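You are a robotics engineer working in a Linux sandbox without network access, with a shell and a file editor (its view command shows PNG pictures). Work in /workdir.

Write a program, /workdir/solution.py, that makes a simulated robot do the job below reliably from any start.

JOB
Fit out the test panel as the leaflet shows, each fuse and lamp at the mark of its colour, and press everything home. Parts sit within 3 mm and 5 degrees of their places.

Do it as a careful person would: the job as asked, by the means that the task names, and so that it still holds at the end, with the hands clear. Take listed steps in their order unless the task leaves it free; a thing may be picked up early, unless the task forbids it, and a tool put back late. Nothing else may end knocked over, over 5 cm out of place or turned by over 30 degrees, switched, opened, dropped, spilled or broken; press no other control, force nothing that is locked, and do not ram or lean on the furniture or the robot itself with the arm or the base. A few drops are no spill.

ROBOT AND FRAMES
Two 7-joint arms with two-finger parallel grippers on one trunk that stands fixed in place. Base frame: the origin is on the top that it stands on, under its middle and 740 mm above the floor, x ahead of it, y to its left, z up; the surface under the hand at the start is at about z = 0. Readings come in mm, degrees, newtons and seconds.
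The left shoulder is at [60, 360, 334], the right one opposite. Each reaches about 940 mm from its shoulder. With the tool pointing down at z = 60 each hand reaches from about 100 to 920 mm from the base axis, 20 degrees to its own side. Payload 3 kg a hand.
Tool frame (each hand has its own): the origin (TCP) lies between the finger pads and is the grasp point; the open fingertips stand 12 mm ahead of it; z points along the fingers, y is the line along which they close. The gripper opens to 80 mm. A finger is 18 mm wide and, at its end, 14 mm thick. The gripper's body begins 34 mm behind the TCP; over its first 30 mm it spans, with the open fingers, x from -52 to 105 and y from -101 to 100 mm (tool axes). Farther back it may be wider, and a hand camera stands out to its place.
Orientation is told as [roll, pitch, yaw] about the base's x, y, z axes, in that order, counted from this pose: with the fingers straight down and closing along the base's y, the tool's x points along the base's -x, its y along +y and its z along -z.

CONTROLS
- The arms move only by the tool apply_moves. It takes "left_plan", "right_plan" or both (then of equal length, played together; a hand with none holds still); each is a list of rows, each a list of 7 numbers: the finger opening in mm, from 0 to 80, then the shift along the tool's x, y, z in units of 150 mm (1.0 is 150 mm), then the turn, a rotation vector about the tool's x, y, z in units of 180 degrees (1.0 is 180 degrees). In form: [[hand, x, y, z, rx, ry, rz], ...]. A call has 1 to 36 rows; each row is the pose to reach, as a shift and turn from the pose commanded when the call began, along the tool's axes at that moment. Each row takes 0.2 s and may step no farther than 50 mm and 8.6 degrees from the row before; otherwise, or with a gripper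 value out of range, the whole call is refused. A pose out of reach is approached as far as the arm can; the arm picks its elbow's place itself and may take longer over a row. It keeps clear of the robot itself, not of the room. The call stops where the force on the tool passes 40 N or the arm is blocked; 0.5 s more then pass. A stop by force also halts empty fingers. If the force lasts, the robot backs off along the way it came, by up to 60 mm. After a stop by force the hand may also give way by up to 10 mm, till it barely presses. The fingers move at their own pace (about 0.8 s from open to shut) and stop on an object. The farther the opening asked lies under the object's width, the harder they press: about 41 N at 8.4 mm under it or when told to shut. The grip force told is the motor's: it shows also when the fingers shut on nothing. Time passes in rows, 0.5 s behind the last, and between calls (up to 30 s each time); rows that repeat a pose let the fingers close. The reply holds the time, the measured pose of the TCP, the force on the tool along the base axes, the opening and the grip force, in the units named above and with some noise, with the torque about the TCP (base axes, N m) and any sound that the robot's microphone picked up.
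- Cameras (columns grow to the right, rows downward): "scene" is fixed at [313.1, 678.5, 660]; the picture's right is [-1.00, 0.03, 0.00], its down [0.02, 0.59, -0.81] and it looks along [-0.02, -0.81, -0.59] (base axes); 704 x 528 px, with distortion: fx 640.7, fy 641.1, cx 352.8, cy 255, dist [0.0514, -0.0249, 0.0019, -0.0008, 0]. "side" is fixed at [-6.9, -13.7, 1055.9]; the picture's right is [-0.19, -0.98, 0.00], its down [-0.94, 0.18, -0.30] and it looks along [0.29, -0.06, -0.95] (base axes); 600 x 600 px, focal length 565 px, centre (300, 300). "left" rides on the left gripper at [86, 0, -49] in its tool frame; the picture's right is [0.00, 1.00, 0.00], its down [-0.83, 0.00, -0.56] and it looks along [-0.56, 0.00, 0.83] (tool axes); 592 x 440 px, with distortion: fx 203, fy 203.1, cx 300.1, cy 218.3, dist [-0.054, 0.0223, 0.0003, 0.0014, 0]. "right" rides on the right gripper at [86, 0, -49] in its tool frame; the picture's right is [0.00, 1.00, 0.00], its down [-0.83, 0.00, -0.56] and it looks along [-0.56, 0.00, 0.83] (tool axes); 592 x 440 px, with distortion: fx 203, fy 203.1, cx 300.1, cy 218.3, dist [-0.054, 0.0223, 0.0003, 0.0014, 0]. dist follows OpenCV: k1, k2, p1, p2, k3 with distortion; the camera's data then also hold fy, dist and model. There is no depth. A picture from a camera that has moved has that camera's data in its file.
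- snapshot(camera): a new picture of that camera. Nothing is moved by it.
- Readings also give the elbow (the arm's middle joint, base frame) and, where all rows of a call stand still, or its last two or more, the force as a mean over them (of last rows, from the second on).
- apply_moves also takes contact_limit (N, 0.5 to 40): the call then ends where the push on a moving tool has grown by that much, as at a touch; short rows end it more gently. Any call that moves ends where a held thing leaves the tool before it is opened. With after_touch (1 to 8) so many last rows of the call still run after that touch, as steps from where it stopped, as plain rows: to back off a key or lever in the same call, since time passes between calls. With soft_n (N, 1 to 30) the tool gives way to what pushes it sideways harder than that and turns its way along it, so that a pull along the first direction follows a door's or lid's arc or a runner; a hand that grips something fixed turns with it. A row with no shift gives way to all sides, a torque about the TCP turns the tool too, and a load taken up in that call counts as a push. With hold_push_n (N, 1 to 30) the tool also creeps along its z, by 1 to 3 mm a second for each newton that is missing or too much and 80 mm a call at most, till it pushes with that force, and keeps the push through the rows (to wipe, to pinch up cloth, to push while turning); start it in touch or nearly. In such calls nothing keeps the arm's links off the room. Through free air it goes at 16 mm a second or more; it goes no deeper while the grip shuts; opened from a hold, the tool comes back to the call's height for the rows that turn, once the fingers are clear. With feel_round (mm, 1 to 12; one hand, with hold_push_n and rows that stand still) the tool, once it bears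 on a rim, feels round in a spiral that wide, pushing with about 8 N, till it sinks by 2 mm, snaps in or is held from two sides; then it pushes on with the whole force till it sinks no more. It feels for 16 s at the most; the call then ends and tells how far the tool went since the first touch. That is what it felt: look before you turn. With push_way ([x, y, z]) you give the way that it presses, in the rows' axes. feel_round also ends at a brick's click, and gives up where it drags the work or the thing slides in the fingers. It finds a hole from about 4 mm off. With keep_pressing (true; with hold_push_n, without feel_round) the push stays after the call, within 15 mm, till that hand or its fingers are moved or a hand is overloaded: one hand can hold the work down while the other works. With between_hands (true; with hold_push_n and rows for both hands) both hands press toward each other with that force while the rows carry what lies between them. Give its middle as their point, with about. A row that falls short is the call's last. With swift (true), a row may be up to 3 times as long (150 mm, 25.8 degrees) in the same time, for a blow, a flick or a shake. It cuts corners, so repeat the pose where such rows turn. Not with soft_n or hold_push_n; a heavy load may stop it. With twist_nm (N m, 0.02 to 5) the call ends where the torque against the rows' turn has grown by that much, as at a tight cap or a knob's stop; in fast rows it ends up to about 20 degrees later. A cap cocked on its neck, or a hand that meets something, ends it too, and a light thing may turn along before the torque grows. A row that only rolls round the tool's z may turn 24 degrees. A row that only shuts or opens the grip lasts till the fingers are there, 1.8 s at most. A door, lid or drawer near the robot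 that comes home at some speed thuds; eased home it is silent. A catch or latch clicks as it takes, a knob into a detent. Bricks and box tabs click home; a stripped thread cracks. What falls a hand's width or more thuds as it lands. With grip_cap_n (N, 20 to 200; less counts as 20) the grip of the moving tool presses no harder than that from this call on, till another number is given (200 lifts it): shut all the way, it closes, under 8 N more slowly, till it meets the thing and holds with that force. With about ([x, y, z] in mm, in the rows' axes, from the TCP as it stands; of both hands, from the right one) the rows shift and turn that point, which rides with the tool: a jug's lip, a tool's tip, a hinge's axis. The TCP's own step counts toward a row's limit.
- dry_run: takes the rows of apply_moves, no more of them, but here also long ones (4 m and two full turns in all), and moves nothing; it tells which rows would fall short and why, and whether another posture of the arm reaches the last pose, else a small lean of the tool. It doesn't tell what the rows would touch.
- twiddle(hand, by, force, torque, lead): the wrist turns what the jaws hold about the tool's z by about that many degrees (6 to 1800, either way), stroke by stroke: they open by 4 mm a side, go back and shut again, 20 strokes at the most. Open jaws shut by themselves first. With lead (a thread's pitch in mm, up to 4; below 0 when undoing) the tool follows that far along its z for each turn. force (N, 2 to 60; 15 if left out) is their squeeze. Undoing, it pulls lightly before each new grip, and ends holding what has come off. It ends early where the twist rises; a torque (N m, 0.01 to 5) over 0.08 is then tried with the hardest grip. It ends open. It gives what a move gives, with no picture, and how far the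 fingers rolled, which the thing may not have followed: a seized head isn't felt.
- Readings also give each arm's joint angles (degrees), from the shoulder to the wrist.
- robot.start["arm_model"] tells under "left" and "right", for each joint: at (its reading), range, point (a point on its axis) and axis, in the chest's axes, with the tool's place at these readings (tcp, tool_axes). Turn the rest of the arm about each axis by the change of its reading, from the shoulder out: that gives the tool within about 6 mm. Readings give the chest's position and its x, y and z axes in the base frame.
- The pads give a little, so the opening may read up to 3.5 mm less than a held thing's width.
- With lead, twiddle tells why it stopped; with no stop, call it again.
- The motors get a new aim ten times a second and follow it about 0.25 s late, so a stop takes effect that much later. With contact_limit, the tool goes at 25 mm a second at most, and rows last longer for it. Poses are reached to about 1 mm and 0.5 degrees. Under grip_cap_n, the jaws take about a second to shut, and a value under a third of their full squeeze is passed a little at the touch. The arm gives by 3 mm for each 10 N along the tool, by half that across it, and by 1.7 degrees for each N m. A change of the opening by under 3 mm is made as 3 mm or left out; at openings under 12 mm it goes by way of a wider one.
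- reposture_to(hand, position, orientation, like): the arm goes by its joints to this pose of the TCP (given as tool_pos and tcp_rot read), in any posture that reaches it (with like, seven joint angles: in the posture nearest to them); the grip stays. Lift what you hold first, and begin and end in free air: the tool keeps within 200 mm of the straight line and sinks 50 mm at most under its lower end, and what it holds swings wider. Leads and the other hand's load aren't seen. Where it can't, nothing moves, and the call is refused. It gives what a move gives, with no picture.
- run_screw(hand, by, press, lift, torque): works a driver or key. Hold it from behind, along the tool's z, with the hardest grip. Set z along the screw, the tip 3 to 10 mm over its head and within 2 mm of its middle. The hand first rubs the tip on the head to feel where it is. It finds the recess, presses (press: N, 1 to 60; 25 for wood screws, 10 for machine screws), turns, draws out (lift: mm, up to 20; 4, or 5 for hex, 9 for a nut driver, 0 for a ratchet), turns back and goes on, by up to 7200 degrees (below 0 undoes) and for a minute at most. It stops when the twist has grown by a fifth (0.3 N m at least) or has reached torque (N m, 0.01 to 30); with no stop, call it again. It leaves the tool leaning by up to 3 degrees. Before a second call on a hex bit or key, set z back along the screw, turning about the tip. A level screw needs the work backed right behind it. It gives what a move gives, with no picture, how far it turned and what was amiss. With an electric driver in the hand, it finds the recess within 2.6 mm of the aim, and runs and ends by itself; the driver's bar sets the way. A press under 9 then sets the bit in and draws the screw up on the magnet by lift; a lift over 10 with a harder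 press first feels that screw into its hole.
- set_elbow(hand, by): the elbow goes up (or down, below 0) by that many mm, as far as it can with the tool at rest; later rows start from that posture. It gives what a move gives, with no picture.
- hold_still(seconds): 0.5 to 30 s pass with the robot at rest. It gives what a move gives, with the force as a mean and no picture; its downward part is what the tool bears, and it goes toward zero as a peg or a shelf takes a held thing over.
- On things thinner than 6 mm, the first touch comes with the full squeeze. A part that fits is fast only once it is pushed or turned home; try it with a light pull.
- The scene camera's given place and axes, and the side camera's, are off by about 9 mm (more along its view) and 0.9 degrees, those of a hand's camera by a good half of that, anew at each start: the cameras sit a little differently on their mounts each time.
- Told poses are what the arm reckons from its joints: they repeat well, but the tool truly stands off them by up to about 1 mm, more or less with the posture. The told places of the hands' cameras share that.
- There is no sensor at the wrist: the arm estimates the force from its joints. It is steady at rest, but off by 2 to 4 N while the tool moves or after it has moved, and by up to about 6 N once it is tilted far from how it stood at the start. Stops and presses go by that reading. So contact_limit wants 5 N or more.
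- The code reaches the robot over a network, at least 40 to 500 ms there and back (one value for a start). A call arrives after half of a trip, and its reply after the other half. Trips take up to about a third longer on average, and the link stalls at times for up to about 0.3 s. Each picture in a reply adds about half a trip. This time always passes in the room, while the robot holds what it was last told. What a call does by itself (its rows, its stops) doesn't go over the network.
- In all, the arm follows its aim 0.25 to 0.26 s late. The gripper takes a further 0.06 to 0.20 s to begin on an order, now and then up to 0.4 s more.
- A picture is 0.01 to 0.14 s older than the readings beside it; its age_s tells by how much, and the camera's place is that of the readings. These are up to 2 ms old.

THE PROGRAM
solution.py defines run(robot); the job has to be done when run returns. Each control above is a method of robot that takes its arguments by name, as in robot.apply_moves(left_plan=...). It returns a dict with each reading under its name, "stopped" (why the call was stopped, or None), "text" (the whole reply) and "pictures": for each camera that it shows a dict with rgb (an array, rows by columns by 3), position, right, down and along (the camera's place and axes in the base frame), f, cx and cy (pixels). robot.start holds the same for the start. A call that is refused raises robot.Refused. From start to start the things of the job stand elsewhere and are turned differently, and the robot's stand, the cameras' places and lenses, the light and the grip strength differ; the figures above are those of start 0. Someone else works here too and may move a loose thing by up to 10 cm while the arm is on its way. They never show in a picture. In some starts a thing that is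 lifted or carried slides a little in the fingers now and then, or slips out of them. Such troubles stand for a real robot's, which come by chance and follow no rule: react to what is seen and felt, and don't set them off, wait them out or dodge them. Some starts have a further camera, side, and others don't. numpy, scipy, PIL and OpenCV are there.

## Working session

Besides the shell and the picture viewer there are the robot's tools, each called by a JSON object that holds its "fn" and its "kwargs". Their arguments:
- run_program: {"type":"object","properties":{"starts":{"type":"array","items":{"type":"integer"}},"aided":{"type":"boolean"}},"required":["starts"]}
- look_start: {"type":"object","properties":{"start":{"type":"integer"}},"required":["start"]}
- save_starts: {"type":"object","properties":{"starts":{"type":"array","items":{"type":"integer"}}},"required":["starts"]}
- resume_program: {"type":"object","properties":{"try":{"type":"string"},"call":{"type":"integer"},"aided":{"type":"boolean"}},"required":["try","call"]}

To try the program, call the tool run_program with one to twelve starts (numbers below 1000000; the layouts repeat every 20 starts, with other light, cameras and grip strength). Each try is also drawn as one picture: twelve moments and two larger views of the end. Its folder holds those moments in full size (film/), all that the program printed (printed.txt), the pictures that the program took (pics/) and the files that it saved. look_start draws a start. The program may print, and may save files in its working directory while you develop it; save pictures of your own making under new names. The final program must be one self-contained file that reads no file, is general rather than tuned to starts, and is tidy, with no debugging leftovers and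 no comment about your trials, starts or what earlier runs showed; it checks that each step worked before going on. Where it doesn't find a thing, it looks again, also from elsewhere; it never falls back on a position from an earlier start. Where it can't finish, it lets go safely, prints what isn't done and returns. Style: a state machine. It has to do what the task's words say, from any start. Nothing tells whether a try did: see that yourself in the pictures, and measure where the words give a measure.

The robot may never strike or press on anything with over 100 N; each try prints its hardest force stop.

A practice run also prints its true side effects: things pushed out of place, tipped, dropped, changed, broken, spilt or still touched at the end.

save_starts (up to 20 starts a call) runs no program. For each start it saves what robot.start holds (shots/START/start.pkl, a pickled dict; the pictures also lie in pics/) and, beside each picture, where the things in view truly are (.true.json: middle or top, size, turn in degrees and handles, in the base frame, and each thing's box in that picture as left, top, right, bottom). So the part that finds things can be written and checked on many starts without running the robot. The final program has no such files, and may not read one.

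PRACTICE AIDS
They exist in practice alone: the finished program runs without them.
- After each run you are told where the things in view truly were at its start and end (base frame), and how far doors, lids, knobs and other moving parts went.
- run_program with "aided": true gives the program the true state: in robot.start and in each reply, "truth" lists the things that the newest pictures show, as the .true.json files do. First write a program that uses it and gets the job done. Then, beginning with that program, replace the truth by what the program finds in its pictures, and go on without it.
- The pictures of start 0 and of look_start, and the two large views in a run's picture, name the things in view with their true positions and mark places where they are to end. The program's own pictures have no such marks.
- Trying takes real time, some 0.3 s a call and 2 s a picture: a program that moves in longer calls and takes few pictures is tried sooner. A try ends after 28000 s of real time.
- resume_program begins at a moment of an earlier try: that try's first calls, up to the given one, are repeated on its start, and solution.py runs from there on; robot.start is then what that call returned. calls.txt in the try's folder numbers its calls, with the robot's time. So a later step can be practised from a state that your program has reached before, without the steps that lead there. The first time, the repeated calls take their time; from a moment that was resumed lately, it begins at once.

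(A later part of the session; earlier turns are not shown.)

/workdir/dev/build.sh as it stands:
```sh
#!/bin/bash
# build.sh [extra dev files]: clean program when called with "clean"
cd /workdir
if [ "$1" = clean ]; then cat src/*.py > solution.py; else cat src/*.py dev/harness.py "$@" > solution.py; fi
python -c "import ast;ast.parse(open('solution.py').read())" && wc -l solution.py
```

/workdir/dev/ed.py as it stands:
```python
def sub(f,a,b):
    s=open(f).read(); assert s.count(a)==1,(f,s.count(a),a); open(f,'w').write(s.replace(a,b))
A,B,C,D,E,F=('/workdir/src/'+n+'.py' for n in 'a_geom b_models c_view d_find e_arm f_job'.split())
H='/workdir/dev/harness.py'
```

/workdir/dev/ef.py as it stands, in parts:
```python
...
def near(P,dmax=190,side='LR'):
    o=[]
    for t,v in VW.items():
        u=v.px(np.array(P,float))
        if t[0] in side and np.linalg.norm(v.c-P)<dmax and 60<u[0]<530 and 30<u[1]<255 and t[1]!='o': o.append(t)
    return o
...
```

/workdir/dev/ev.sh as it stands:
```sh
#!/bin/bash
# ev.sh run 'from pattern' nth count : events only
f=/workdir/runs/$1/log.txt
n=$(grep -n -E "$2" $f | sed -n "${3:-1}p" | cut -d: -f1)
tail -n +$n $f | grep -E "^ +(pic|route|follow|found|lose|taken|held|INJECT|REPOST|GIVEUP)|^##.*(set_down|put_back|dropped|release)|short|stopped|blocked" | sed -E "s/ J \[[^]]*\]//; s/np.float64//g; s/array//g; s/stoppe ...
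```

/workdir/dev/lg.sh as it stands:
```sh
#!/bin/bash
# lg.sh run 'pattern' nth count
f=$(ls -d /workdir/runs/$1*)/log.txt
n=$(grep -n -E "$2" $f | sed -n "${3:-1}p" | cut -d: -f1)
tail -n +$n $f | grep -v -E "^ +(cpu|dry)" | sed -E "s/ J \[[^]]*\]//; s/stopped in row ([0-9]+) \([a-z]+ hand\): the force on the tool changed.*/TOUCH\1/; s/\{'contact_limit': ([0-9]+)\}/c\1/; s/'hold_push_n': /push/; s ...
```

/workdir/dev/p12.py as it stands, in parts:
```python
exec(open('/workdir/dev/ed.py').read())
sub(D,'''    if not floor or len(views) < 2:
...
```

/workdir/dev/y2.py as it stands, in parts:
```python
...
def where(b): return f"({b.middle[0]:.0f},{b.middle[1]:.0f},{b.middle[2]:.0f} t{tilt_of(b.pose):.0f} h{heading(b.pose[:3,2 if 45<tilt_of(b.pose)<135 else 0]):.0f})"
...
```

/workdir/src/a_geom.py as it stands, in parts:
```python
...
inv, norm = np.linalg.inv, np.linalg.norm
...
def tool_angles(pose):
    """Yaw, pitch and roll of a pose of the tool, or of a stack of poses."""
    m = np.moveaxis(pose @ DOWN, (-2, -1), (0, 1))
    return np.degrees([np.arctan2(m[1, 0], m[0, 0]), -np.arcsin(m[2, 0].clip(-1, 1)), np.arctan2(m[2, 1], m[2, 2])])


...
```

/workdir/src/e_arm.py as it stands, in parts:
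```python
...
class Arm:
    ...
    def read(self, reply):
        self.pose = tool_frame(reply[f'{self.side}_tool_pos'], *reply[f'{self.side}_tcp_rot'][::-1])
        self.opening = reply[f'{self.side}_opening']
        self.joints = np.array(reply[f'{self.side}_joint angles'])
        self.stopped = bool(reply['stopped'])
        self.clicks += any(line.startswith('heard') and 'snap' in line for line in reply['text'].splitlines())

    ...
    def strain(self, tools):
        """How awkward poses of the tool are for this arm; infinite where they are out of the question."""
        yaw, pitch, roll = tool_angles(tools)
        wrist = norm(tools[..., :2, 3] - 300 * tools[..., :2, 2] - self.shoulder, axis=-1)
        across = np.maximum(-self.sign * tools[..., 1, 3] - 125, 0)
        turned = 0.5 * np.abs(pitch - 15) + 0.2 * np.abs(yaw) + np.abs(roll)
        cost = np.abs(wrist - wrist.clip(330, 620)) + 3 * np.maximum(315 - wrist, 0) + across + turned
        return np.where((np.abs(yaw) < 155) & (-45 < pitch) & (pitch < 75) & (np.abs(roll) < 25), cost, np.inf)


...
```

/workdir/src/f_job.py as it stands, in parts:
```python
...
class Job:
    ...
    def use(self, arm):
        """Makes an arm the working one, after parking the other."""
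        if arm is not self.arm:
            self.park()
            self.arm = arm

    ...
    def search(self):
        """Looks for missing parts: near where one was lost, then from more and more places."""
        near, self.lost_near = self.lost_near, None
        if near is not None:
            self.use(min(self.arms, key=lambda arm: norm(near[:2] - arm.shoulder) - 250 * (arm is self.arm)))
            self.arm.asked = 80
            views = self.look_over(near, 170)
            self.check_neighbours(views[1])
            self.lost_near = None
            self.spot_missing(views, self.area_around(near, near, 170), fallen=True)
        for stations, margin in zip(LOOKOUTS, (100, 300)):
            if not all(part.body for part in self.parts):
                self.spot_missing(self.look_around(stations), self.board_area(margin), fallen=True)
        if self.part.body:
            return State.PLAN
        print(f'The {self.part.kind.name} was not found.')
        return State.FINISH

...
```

View /workdir/pics/a.png

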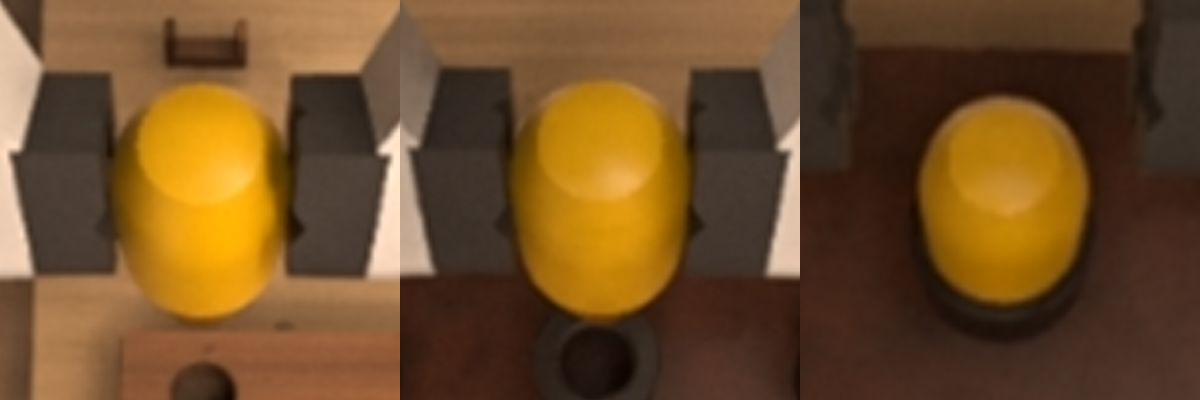

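View /workdir/pics/leaf_a.png

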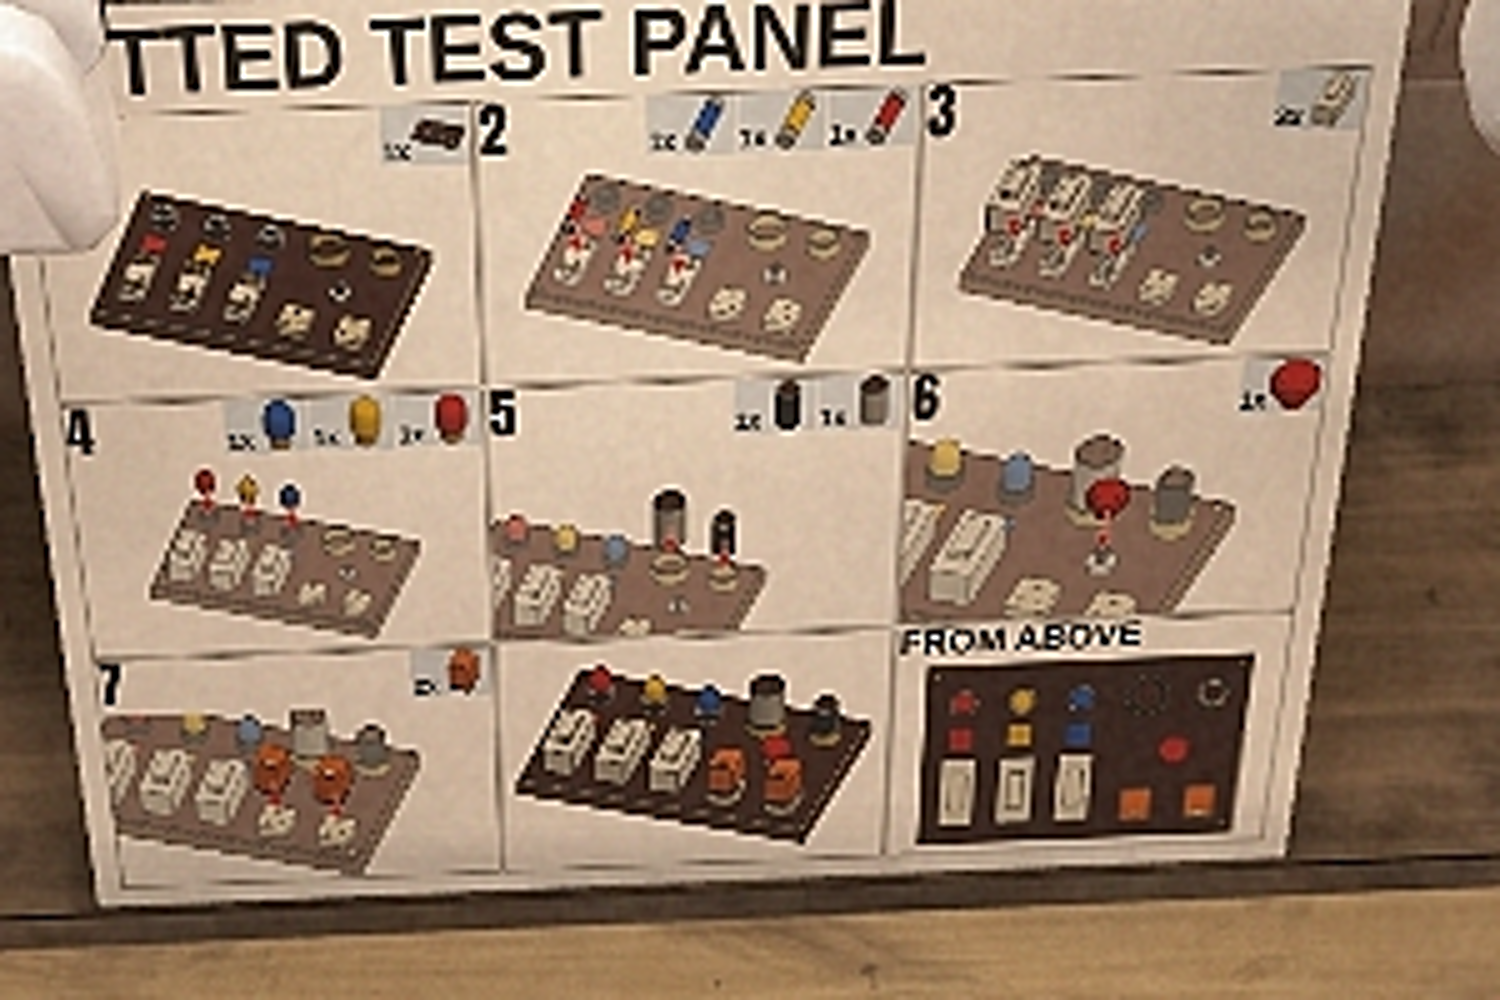

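```bash
cd /workdir && dev/ev.sh 025_start46 'cover dropped' 1 50 170
```

```text
## fuse cover dropped
 found fuse cover (405,63,29 t90 h-94)
 route (405,63,29 t90 h-94) stage 1 dry 8 effort 2932 ('right',73,80,([405,55,40,86,-20,0]),([417,-494,42,-120,70,0]))
49: follow 3 (405,63,27 t92 h-95~) off 1.88 score 0.77
52: follow 3 (405,63,27 t92 h-95~) off 0.21 score 0.77
 route (405,63,27 t92 h-95~) stage 1 dry 0 effort 2033 None
 route (405,63,27 t92 h-95~) stage 2 dry 9 effort 1491 ('right',42,56,([405,63,30,-5,4,2]),([390,132,32,0,5,0]))
56: follow 3 (405,63,27 t90 h-94~) off 0.71 score 0.76
 route (405,63,27 t90 h-94~) stage 1 dry 0 effort 2183 None
 REPOSTURE right 
 route (405,63,27 t90 h-94~) stage 2 dry 13 effort 1226 ('left',42,56,([406,63,30,-4,15,0]),([355,389,20,0,15,0]))
60: follow 3 (415,111,28 t93 h-122~) off 49.10 score 0.80
 route (415,111,28 t93 h-122~) stage 1 dry 0 effort 2415 None
 route (415,111,28 t93 h-122~) stage 2 dry 11 effort 1286 ('left',73,80,([410,103,31,58,12,-1]),([354,380,20,0,15,0]))
63: follow 3 (415,111,29 t93 h-121~) off 0.73 score 0.86
64: taken score 0.47
65: held True [32.3 0. -0.7 71.5 -71.2 -67.7]
## fuse cover set_down
66: held True [32.1 0. -2.3 69.5 -68.8 -69.1]
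 mv 248 l 12 c6 [352.3 379.8 20.8] [0.1 14.7 -0.5] F [-0.2 0.3 1. ] w 73.20 TOUCH10
 route (363,380,19 t90 h180~) stage 1 dry 9 effort 1009 ('right',73,80,([352,380,19,-0,-25,-0]),([422,-485,44,-120,65,0]))
 mv 262 r 22 [353.6 272.6 99.5] [-0.1 7.6 0.1] F [1.2 1. 1. ] w 79.50 right hand out of reach,approached as far as the arm can: row 19 (row 19: the arm would meet the oth
 mv 263 r 11 [353.4 266.8 119.9] [-3.1 8.5 -0.6] F [3.6 -2.8 -22.6] w 79.50 right hand out of reach,approached as far as the arm can: row 3 (row 3: the arm would meet the
 mv 264 r 5 [353.4 266.8 119.9] [-3.1 8.5 -0.6] F [3.5 -2.5 -22.5] w 79.50 right hand out of reach,approached as far as the arm can: row 1 (row 1: the arm would meet the 
 REPOSTURE right 
 mv 266 r 22 [352.1 272.6 99.9] [0. 8.1 0.2] F [0.3 1.4 0.4] w 79.50 right hand out of reach,approached as far as the arm can: row 19 (row 19: the arm would meet the othe
 mv 270 r 6 [351.2 266.8 120. ] [-3. 9.1 -0.6] F [2.2 -2.5 -20.3] w 79.50 right hand out of reach,approached as far as the arm can: row 2 (row 2: the arm would meet the o
 mv 271 r 10 [351.6 266.7 120.5] [-3. 9.1 -0.6] F [2.3 -3.6 -20.4] w 79.50 right hand out of reach,approached as far as the arm can: row 1 (row 1: the arm would meet the 
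 mv 272 r 5 [351.6 266.7 120.5] [-3. 9.1 -0.6] F [2.3 -3.7 -20.4] w 79.50 right hand out of reach,approached as far as the arm can: row 1 (row 1: the arm would meet the o
 REPOSTURE right 
 route (363,380,19 t90 h180~) stage 1 dry 13 effort 1284 ('left',73,80,([351,380,21,-0,-20,-0]),([354,383,39,90,70,0]))
69: follow 3 (362,379,16 t92 h-179~) off 2.20 score 0.60
72: follow 3 (362,379,16 t92 h-180~) off 0.11 score 0.63
73: taken score 0.43
74: held True [37.5 0.5 -1.3 71.1 -71. -68.2]
## fuse cover set_down
75: held True [-2.8 0.9 -35.6 0.1 -0.4 -89.5]
 REPOSTURE left 
 route (354,379,23 t0 h0~) stage 0 dry 3 effort 139 ('left',34,48,([354,379,33,0,15,-0]),([240,-56,68,-0,15,0]))
78: follow 3 (355,379,22 t0 h0) off 1.33 score 0.91
79: taken score 0.80
80: held True [0. -0. -31.5 0.1 0.1 0.3]
81: held True [-0. -0.1 -31.5 0.1 0.2 -0. ]
82: held True [0.1 -0.3 -31.4 -0.2 -0.1 -0. ]
 mv 332 l 16 c6 [240.4 -55.9 69.4] [0.2 14.9 0.1] F [0.7 -0.7 0.9] w 33.90 TOUCH16
## fuse cover release
 route (400,224,34 t0 h0) stage 0 dry 3 effort 144 ('left',34,48,([400,224,44,0,15,0]),([240,2,68,-0,15,0]))
84: follow 1 (400,225,34 t0 h0) off 0.29 score 1.04
85: taken score 0.86
86: held True [-0.6 -0.1 -32.1 0.1 -0.1 0.1]
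```

```bash
cd /workdir && dev/lg.sh 025_start46 'cover dropped' 1 200 150 | sed -n '18,62p'
```

```text
 mv 169 r 2 [404.1 54.4 70.3] [0. 5.1 84.9] F [0.9 0.2 -2. ] w 80.10 
 mv 171 r 2 [403.8 54.7 80.1] [0. 5. 85.] F [0.9 1.8 -2.6] w 80.10 
 mv 172 r 2 [433.7 51.4 79.9] [0. 5.1 84.9] F [0.9 0.9 0. ] w 80.10 
 mv 174 r 3 [374.1 57.4 80.1] [-0.1 5. 84.9] F [1. 0.3 -0.6] w 80.10 
52: follow 3 (405,63,27 t92 h-95~) off 0.21 score 0.77
## fuse cover grasp t 312.10
 mv 176 r 5 [403.9 55. 73.3] [-0.9 -21.4 85.3] F [1.3 1.9 0.1] w 80.10 
 mv 177 r 9 c10 [404. 54.8 37.6] [-0.8 -22. 85.3] F [2. 1.9 1.3] w 80.10 
 mv 179 r 4 [403.5 54.9 72.7] [-0.9 -22. 85.3] F [2.1 0.4 0.2] w 80.10 
## fuse cover plan t 319.70
 route (405,63,27 t92 h-95~) stage 1 dry 0 effort 2033 None
 route (405,63,27 t92 h-95~) stage 2 dry 9 effort 1491 ('right', 42, 56, ([405., 63., 30., -5., 4., 2.]), ([390., 132., 32., 0., 5., 0.]))
## fuse cover approach t 319.70
 mv 189 r 17 [404.9 62.8 73.3] [0.1 5.2 -5.1] F [0.9 -2.1 0.7] w 56.10 
 mv 191 r 2 [402.3 32.7 70.6] [0.1 5.1 -5.1] F [-0.1 3.3 -1.8] w 56.10 
 mv 193 r 3 [407.9 92.8 70.5] [0. 5.1 -5. ] F [0.8 1.3 0.4] w 56.10 
56: follow 3 (405,63,27 t90 h-94~) off 0.71 score 0.76
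## fuse cover grasp t 331.80
 mv 195 r 2 [405.4 64.2 69.3] [0. 4.4 -4.5] F [1.5 3.2 -0.5] w 56.10 
 mv 196 r 9 c10 [406.1 63.2 30.2] [0. 4.5 -4.1] F [1.4 -0.6 1.8] w 56.10 
 mv 198 r 3 [405.1 63.8 30.2] [-0.1 4.5 -4.1] F [0.6 1. 1.3] w 25.50 
 mv 199 r 3 [405.6 63.7 31. ] [0. 4.4 -4.1] F [0.3 1.1 3.9] w 56.40 
 mv 200 r 4 [405.4 63.3 69.4] [-0.1 4.5 -4.1] F [0.8 1.5 -0.7] w 56.40 
## fuse cover plan t 354.20
 route (405,63,27 t90 h-94~) stage 1 dry 0 effort 2183 None
 mv 201 r 7 [405.7 62.8 240. ] [-0.1 4.4 -4.1] F [4.3 0. -0.3] w 56.40 
 mv 202 r 14 [368.8 -420.1 237.8] [0.2 24.9 -0.1] F [0.9 1.1 -0.9] w 56.40 
 mv 203 r 2 [368.9 -420.5 239.9] [0.2 24.9 -0.1] F [1.1 0.3 -2.4] w 56.40 
 REPOSTURE right 
 route (405,63,27 t90 h-94~) stage 2 dry 13 effort 1226 ('left', 42, 56, ([406., 63., 30., -4., 15., 0.]), ([355., 389., 20., 0., 15., 0.]))
## fuse cover approach t 363.90
 mv 214 l 11 [406.1 63.5 80.6] [-0.1 14.6 -4.4] F [-0.1 1.5 0.1] w 56.10 
 mv 216 l 2 [403. 34.1 70.1] [-0.1 14.6 -4.4] F [0.4 0.5 1.2] w 56.10 
 mv 218 l 3 [408.4 94.1 70.8] [-0.2 14.6 -4.4] F [-0.5 -0.3 0.3] w 56.10 
60: follow 3 (415,111,28 t93 h-122~) off 49.10 score 0.80
## fuse cover plan t 374.10
 route (415,111,28 t93 h-122~) stage 1 dry 0 effort 2415 None
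 mv 223 l 7 [407.7 92.9 239.9] [0.2 14.7 -4.2] F [1.1 -1. -1.1] w 56.10 
 mv 224 l 10 [368.4 419.5 240.4] [-0.1 24.7 -0.2] F [1.8 -0.1 -0.2] w 56.10 
 route (415,111,28 t93 h-122~) stage 2 dry 11 effort 1286 ('left', 73, 80, ([410., 103., 31., 58., 12., -1.]), ([354., 380., 20., 0., 15., 0.]))
## fuse cover approach t 393.20
 mv 231 l 11 [411. 103.4 80. ] [0.2 12.1 58.6] F [0.4 0. -0.7] w 80.10 
 mv 233 l 2 [435.9 87.9 74.2] [0.1 12.4 58.4] F [-0.2 0.8 -0.5] w 80.10 
 mv 235 l 2 [435.8 87.7 79. ] [0. 12.4 58.5] F [0.5 -1. -2.5] w 80.10 
 mv 236 l 3 [384.3 118.9 78.7] [0. 12.4 58.5] F [0.4 -0.2 -1.2] w 80.10 
```

```bash
cd /workdir && grep -c "would meet" runs/0{17,18,19,20,21,22,24,25,26}*/log.txt | grep -v ":0"; grep -h -o -E "row [0-9]+: [a-z ]+" runs/0{18,19,20,21,22,24,25,26}*/log.txt | sed -E 's/row [0-9]+: //' | sort | uniq -c; cat > dev/p13.py <<'EOF'
exec(open('/workdir/dev/ed.py').read())
sub(E,'''        """How awkward poses of the tool are for this arm; infinite where they are out of the question."""
        yaw, pitch, roll = tool_angles(tools)
        wrist = norm(tools[..., :2, 3] - 300 * tools[..., :2, 2] - self.shoulder, axis=-1)
        across = np.maximum(-self.sign * tools[..., 1, 3] - 125, 0)
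        turned = 0.5 * np.abs(pitch - 15) + 0.2 * np.abs(yaw) + np.abs(roll)
        cost = np.abs(wrist - wrist.clip(330, 620)) + 3 * np.maximum(315 - wrist, 0) + across + turned
        return np.where((np.abs(yaw) < 155) & (-45 < pitch) & (pitch < 75) & (np.abs(roll) < 25), cost, np.inf)
''','''        """How awkward poses of the tool are for this arm; infinite if too far turned or too near the other arm."""
        yaw, pitch, roll = tool_angles(tools)
        wrist = tools[..., :2, 3] - 300 * tools[..., :2, 2]
        reach, across = norm(wrist - self.shoulder, axis=-1), -self.sign * tools[..., 1, 3]
        cost = np.abs(reach - reach.clip(330, 620)) + 3 * np.maximum(315 - reach, 0) + np.maximum(across - 125, 0)
        cost += 0.5 * np.abs(pitch - 15) + 0.2 * np.abs(yaw) + np.abs(roll)
        clear = np.maximum(across, -self.sign * wrist[..., 1]) < 200
        return np.where(clear & (np.abs(yaw) < 155) & (np.abs(pitch - 15) < 60) & (np.abs(roll) < 25), cost, np.inf)
''')
sub(F,"self.use(min(self.arms, key=lambda arm: norm(near[:2] - arm.shoulder) - 250 * (arm is self.arm)))",
      "self.use(max(self.arms, key=lambda arm: arm.sign * near[1] + 260 * (arm is self.arm)))")
EOF
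python dev/p13.py; cat dev/y2.py | head -50
```

```text
runs/017_start12/log.txt:990
runs/017_start2/log.txt:154
runs/017_start3/log.txt:446
runs/020_start2/log.txt:165
runs/021_start15/log.txt:1
runs/021_start16/log.txt:2
runs/024_start37/log.txt:2
runs/025_start46/log.txt:12
     89 joint 
     57 the arm would meet the other arm
    125 the arm would meet the robot
import sys; sys.path.insert(0,'/workdir/dev')
exec(open('/workdir/dev/r.py').read())
rng=np.random.default_rng(int(sys.argv[1]))
def mkarm(side):
    a=Arm.__new__(Arm); a.side=side; a.sign=1 if side=='left' else -1; a.shoulder=np.array([60,360*a.sign]); return a
arms=[mkarm('left'),mkarm('right')]
START=[(280,224),(280,94),(280,159),(400,95),(400,160),(400,225),(205,160),(205,225),(205,95),(325,-435),(325,-355),(410,-395),(235,-355),(235,-435)]
def world(k):
    j=Job.__new__(Job); marks=('red','yellow','blue')
    j.panel=Body(fittings(marks),frame((280,-120,36))); j.board=Body([BOARD],j.panel.pose); j.parts=parts_list(marks); j.holders=[]
    for i,(p,xy) in enumerate(zip(j.parts,START)):
        p.body=Body(p.kind.solids,frame((*xy,12+p.kind.raised)),True)
        if p.kind.holder: j.holders.append(Body(p.kind.holder,p.body.pose))
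        if i<k: p.body.pose=j.panel.pose@p.seat; p.home=True
    j.part=j.parts[k]; return j
def where(b): return f"({b.middle[0]:.0f},{b.middle[1]:.0f},{b.middle[2]:.0f} t{tilt_of(b.pose):.0f} h{heading(b.pose[:3,2 if 45<tilt_of(b.pose)<135 else 0]):.0f})"
def t6(T): return np.r_[T[:3,3],tool_angles(T)[:2]].round().astype(int).tolist()
def plan(j):
    p=j.part; stages,relief=j.goal_stages(),Relief(j.obstacles())
    for stage in range(int(tilt_of(p.body.pose)>45),len(stages)):
        pl=Planner(p.kind,stages,relief,arms,lambda a,q:True); r=pl.route(p.body,stage)
        if r: return stage,r,pl
    return None,None,pl
for k in map(int,sys.argv[3:]):
  for n in range(int(sys.argv[2])):
    j=world(k); p=j.part; rel=Relief(j.obstacles()); x0=np.array(START[k])
    while int(sys.argv[2])>1:
        st=p.kind.stances; st=st[rng.integers(len(st)>1,len(st))]
        xy=x0+rng.normal(0,40,2); g=rel.under(np.r_[xy,0])
        b=Body(p.kind.solids,frame((*xy,g),rng.uniform(-180,180))@st,True)
        pts=np.vstack([b.points,(b.points+b.middle)/2,(b.points+np.roll(b.points,1,0))/2])
        if g in (0,12) and (rel.under(pts,1)<=g).all() and rel.under(b.middle)==g: p.body=b; break
    t=time.time(); s=f'{p.kind.name} {where(p.body)}'
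    for step in range(5):
        stage,r,pl=plan(j)
        if not r: s+=f' NONE e{pl.effort}'; break
        s+=f' | {stage}{r.arm.side[0]} w{r.width:.0f}+{r.opening-r.width:.0f} {t6(p.body.pose@r.grip)[3:]}>{t6(r.goal@r.grip)}'
        if stage==0: break
        b=Body(p.kind.solids,r.goal); p.body=p.kind.settled(b,rel.under(b.middle))
    print(s.replace(', ',','),f'{time.time()-t:.0f}s',flush=True)grep: runs/018*/log.txt: No such file or directory
grep: runs/018*/log.txt: No such file or directory
```

```bash
cd /workdir && for r in 021_start15 021_start16 024_start37; do echo == $r; awk '/^##/{s=$0} /would meet/{print s; print}' runs/$r/log.txt | sed -E 's/ J \[[^]]*\]//; s/ +/ /g' | cut -c1-230; done; echo; grep -h " mv .*would meet" runs/02*/log.txt | grep -v "other arm" | sed -E 's/ J \[[^]]*\]//; s/ +/ /g' | cut -c1-200 | head
```

```text
== 021_start15
## fuse cover plan t 309.60 call 179
 dry left hand would fall short: row 3, 4, 5, 6 (row 3: the arm would meet the robot's body; short by 6.0
== 021_start16
## relay carry t 653.00 call 359
 mv 360 r 8 [ 232.3 -401.2 126.8] [-0.1 25. 0.3] F [-2.8 1.5 -1.5] w 27.00 right hand out of reach, approached as far as the arm can: row 1 (row 1: the arm would meet the robot's body; short by 3.0 mm and 0.0 degrees)
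## relay carry t 653.00 call 359
 mv 361 r 9 [ 232.1 -401.1 130.8] [-0.1 25. 0.3] F [-1.9 0.4 -2.1] w 27.00 right hand out of reach, approached as far as the arm can: row 1 (row 1: the arm would meet the robot's body; short by 11.0 mm and 0.0 degrees)
== 024_start37
## relay carry t 613.50 call 381
 mv 382 r 8 [ 233. -401.2 127.2] [-0.2 24.9 0.4] F [ 0.9 0.7 -1.4] w 27.10 right hand out of reach, approached as far as the arm can: row 1 (row 1: the arm would meet the robot's body; short by 3.0 mm and 0.0 degrees)
## relay carry t 613.50 call 381
 mv 383 r 9 [ 232.2 -401. 131.4] [-0.1 25. 0.4] F [-0.2 2.4 -3. ] w 27.10 right hand out of reach, approached as far as the arm can: row 1 (row 1: the arm would meet the robot's body; short by 10.0 mm and 0.0 degrees)

 mv 858 r 3 [ 306.2 -334.5 91.5] [-0.1 24.9 92.7] F [ 1.1 0.1 -0.2] w 48.70 right hand out of reach, approached as far as the arm can: row 2 (row 2: the arm would meet the robot's body; short by 6.0 m
 mv 867 r 6 [ 306.2 -334.4 93.1] [ 0. 24.9 92.7] F [ 0.5 0.7 -1.7] w 48.70 right hand out of reach, approached as far as the arm can: row 1 (row 1: the arm would meet the robot's body; short by 28.0 m
 mv 868 r 11 [ 306.2 -334.4 93. ] [ 0. 24.9 92.7] F [ 0.5 0.8 -1.7] w 48.70 right hand out of reach, approached as far as the arm can: row 1 (row 1: the arm would meet the robot's body; short by 15.0 
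 mv 953 r 7 [ 311.3 -335.3 88.1] [ 0. 5. 92.5] F [ 0. -1.1 -0.2] w 48.70 right hand out of reach, approached as far as the arm can: row 1 (row 1: the arm would meet the robot's body; short by 25.0 mm 
 mv 954 r 12 [ 311.3 -335.3 88.1] [ 0. 5. 92.5] F [-0.2 -0.9 -0.1] w 48.70 right hand out of reach, approached as far as the arm can: row 1 (row 1: the arm would meet the robot's body; short by 14.0 m
 mv 973 r 3 [ 331.6 -334.1 85. ] [ 0. 5.4 92.5] F [ 0.7 -0.9 0.8] w 48.70 right hand out of reach, approached as far as the arm can: row 1 (row 1: the arm would meet the robot's body; short by 5.0 mm 
 mv 983 r 7 [ 331.8 -334.3 87.2] [ 0. 5.3 92.5] F [ 0.5 -1. -0.6] w 48.70 right hand out of reach, approached as far as the arm can: row 1 (row 1: the arm would meet the robot's body; short by 24.0 mm
 mv 984 r 12 [ 331.8 -334.4 87.2] [ 0. 5.4 92.5] F [ 0.6 -1. -0.5] w 48.70 right hand out of reach, approached as far as the arm can: row 1 (row 1: the arm would meet the robot's body; short by 14.0 m
 mv 1045 r 6 [ 311.3 -347.4 106.9] [ -0.1 8. -74.7] F [ 0.1 -1.1 -0.4] w 48.70 right hand out of reach, approached as far as the arm can: row 1 (row 1: the arm would meet the robot's body; short by 27
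 mv 1046 r 10 [ 311.3 -347.3 106.9] [ -0.1 8. -74.7] F [ 0.2 -1.2 -0.3] w 48.70 right hand out of reach, approached as far as the arm can: row 1 (row 1: the arm would meet the robot's body; short by 1
```

```bash
cd /workdir && (python dev/y2.py 5 1 0 1 2 3 4 5 6 7 8 9 10 11 12 13 | cut -c1-140) && (python dev/y2.py 7 3 3 7 9 11 12 | cut -c1-200)
```

```text
blue fuse (280,224,24 t0 h0) | 0l w13+14 [0,15]>[241,-114,65,0,15] 1s
yellow fuse (280,94,24 t0 h0) | 0l w13+14 [0,5]>[240,-56,62,0,5] 0s
red fuse (280,159,24 t0 h0) | 0l w13+14 [0,10]>[241,2,65,0,10] 0s
fuse cover (400,95,34 t0 h0) | 0l w34+14 [0,15]>[240,-114,68,0,15] 0s
fuse cover (400,160,34 t0 h0) | 0l w34+14 [0,15]>[240,-56,68,0,15] 0s
fuse cover (400,225,34 t0 h0) | 0l w34+14 [0,15]>[240,2,68,0,15] 0s
blue lamp (205,160,42 t0 h0) | 0l w21+14 [0,25]>[339,-114,71,0,25] 0s
yellow lamp (205,225,42 t0 h0) | 0l w21+14 [0,30]>[340,-56,71,0,30] 0s
red lamp (205,95,42 t0 h0) | 0l w21+14 [-15,10]>[338,2,68,-15,10] 0s
small capacitor (325,-435,45 t0 h0) | 0r w26+14 [-15,15]>[338,-242,74,-15,15] 0s
big capacitor (325,-355,53 t0 h0) | 0r w35+14 [-15,15]>[338,-178,86,-15,15] 0s
knob (410,-395,30 t0 h0) | 0r w31+14 [-15,15]>[280,-210,77,-15,15] 3s
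relay (235,-355,54 t0 h0) | 0r w27+14 [0,30]>[218,-178,74,0,30] 0s
relay (235,-435,54 t0 h0) | 0r w27+14 [0,30]>[220,-242,77,0,30] 0s
fuse cover (409,63,48 t90 h-99) | 1r w34+14 [81,-20]>[421,-487,45,-120,70] | 0r w34+14 [60,10]>[240,-114,68,0,10] 1s
fuse cover (360,55,48 t90 h-178) | 1l w34+7 [2,-25]>[356,382,33,60,65] | 0l w34+14 [60,15]>[240,-114,68,0,15] 1s
fuse cover (435,92,48 t90 h-20) | 2l w34+14 [-20,15]>[357,378,39,-45,15] | 1l w34+14 [135,-30]>[355,380,32,60,60] | 0l w34+14 [60,15]>[240,-114,68,0,15] 1s
yellow lamp (154,235,11 t90 h41) | 1l w21+5 [-145,-19]>[390,256,40,90,70] | 0l w21+14 [0,15]>[338,-56,68,0,15] 1s
yellow lamp (125,225,11 t90 h47) | 1l w21+14 [-133,-20]>[358,385,39,60,70] | 0l w21+14 [0,15]>[338,-56,68,0,15] 1s
yellow lamp (244,172,23 t90 h-84) | 2l w38+14 [6,35]>[354,384,19,0,35] | 1l w21+14 [90,-20]>[391,250,45,75,70] | 0l w21+14 [0,15]>[338,-56,68,0,15] 2s
small capacitor (310,-405,25 t90 h125) | 2r w26+14 [-55,25]>[372,-620,18,0,25] | 1r w26+14 [0,-20]>[358,-615,40,60,70] | 0r w26+14 [0,15]>[338,-242,74,0,15] 2s
small capacitor (336,-406,25 t90 h134) | 2r w26+14 [-46,30]>[359,-620,18,0,30] | 1r w26+14 [0,-20]>[358,-615,40,60,70] | 0r w26+14 [0,15]>[338,-242,74,0,15] 2s
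small capacitor (308,-439,25 t90 h-126) | 1r w26+7 [47,-24]>[360,-611,37,60,65] | 0r w26+14 [0,15]>[338,-242,74,0,15] 1s
knob (420,-360,28 t60 h32) | 1r w31+14 [32,30]>[389,-486,35,60,-30] | 0r w31+14 [-15,15]>[280,-210,77,-15,15] 7s
knob (383,-387,20 t180 h-116) | 2r w31+14 [-116,-25]>[390,-490,39,-90,65] | 1r w31+14 [-90,-25]>[391,-488,38,-75,65] | 0r w31+14 [-15,15]>[280,-210,77,-15,15] 13s
knob (363,-418,20 t180 h145) | 2r w31+14 [145,-25]>[358,-429,49,-90,65] | 1r w31+14 [-90,-25]>[421,-487,38,-120,65] | 0r w31+14 [-15,15]>[280,-210,77,-15,15] 8s
relay (198,-371,29 t90 h135) | 2r w54+7 [45,40]>[361,-394,33,0,40] | 1r w27+14 [-90,-20]>[360,-489,43,-60,70] | 0r w27+14 [-60,25]>[218,-178,74,0,25] 2s
relay (217,-308,25 t180 h14) | 2r w27+5 [14,-35]>[358,-487,29,-90,55] | 1r w27+14 [90,50]>[357,-487,50,60,-40] | 0r w27+14 [60,25]>[218,-178,74,0,25] 1s
relay (171,-319,29 t90 h134) | 1r w27+14 [-46,-35]>[355,-489,58,-120,55] | 0r w27+14 [60,25]>[218,-178,74,0,25] 1s
```

```bash
cd /workdir && dev/build.sh
```

```text
1765 solution.py
```

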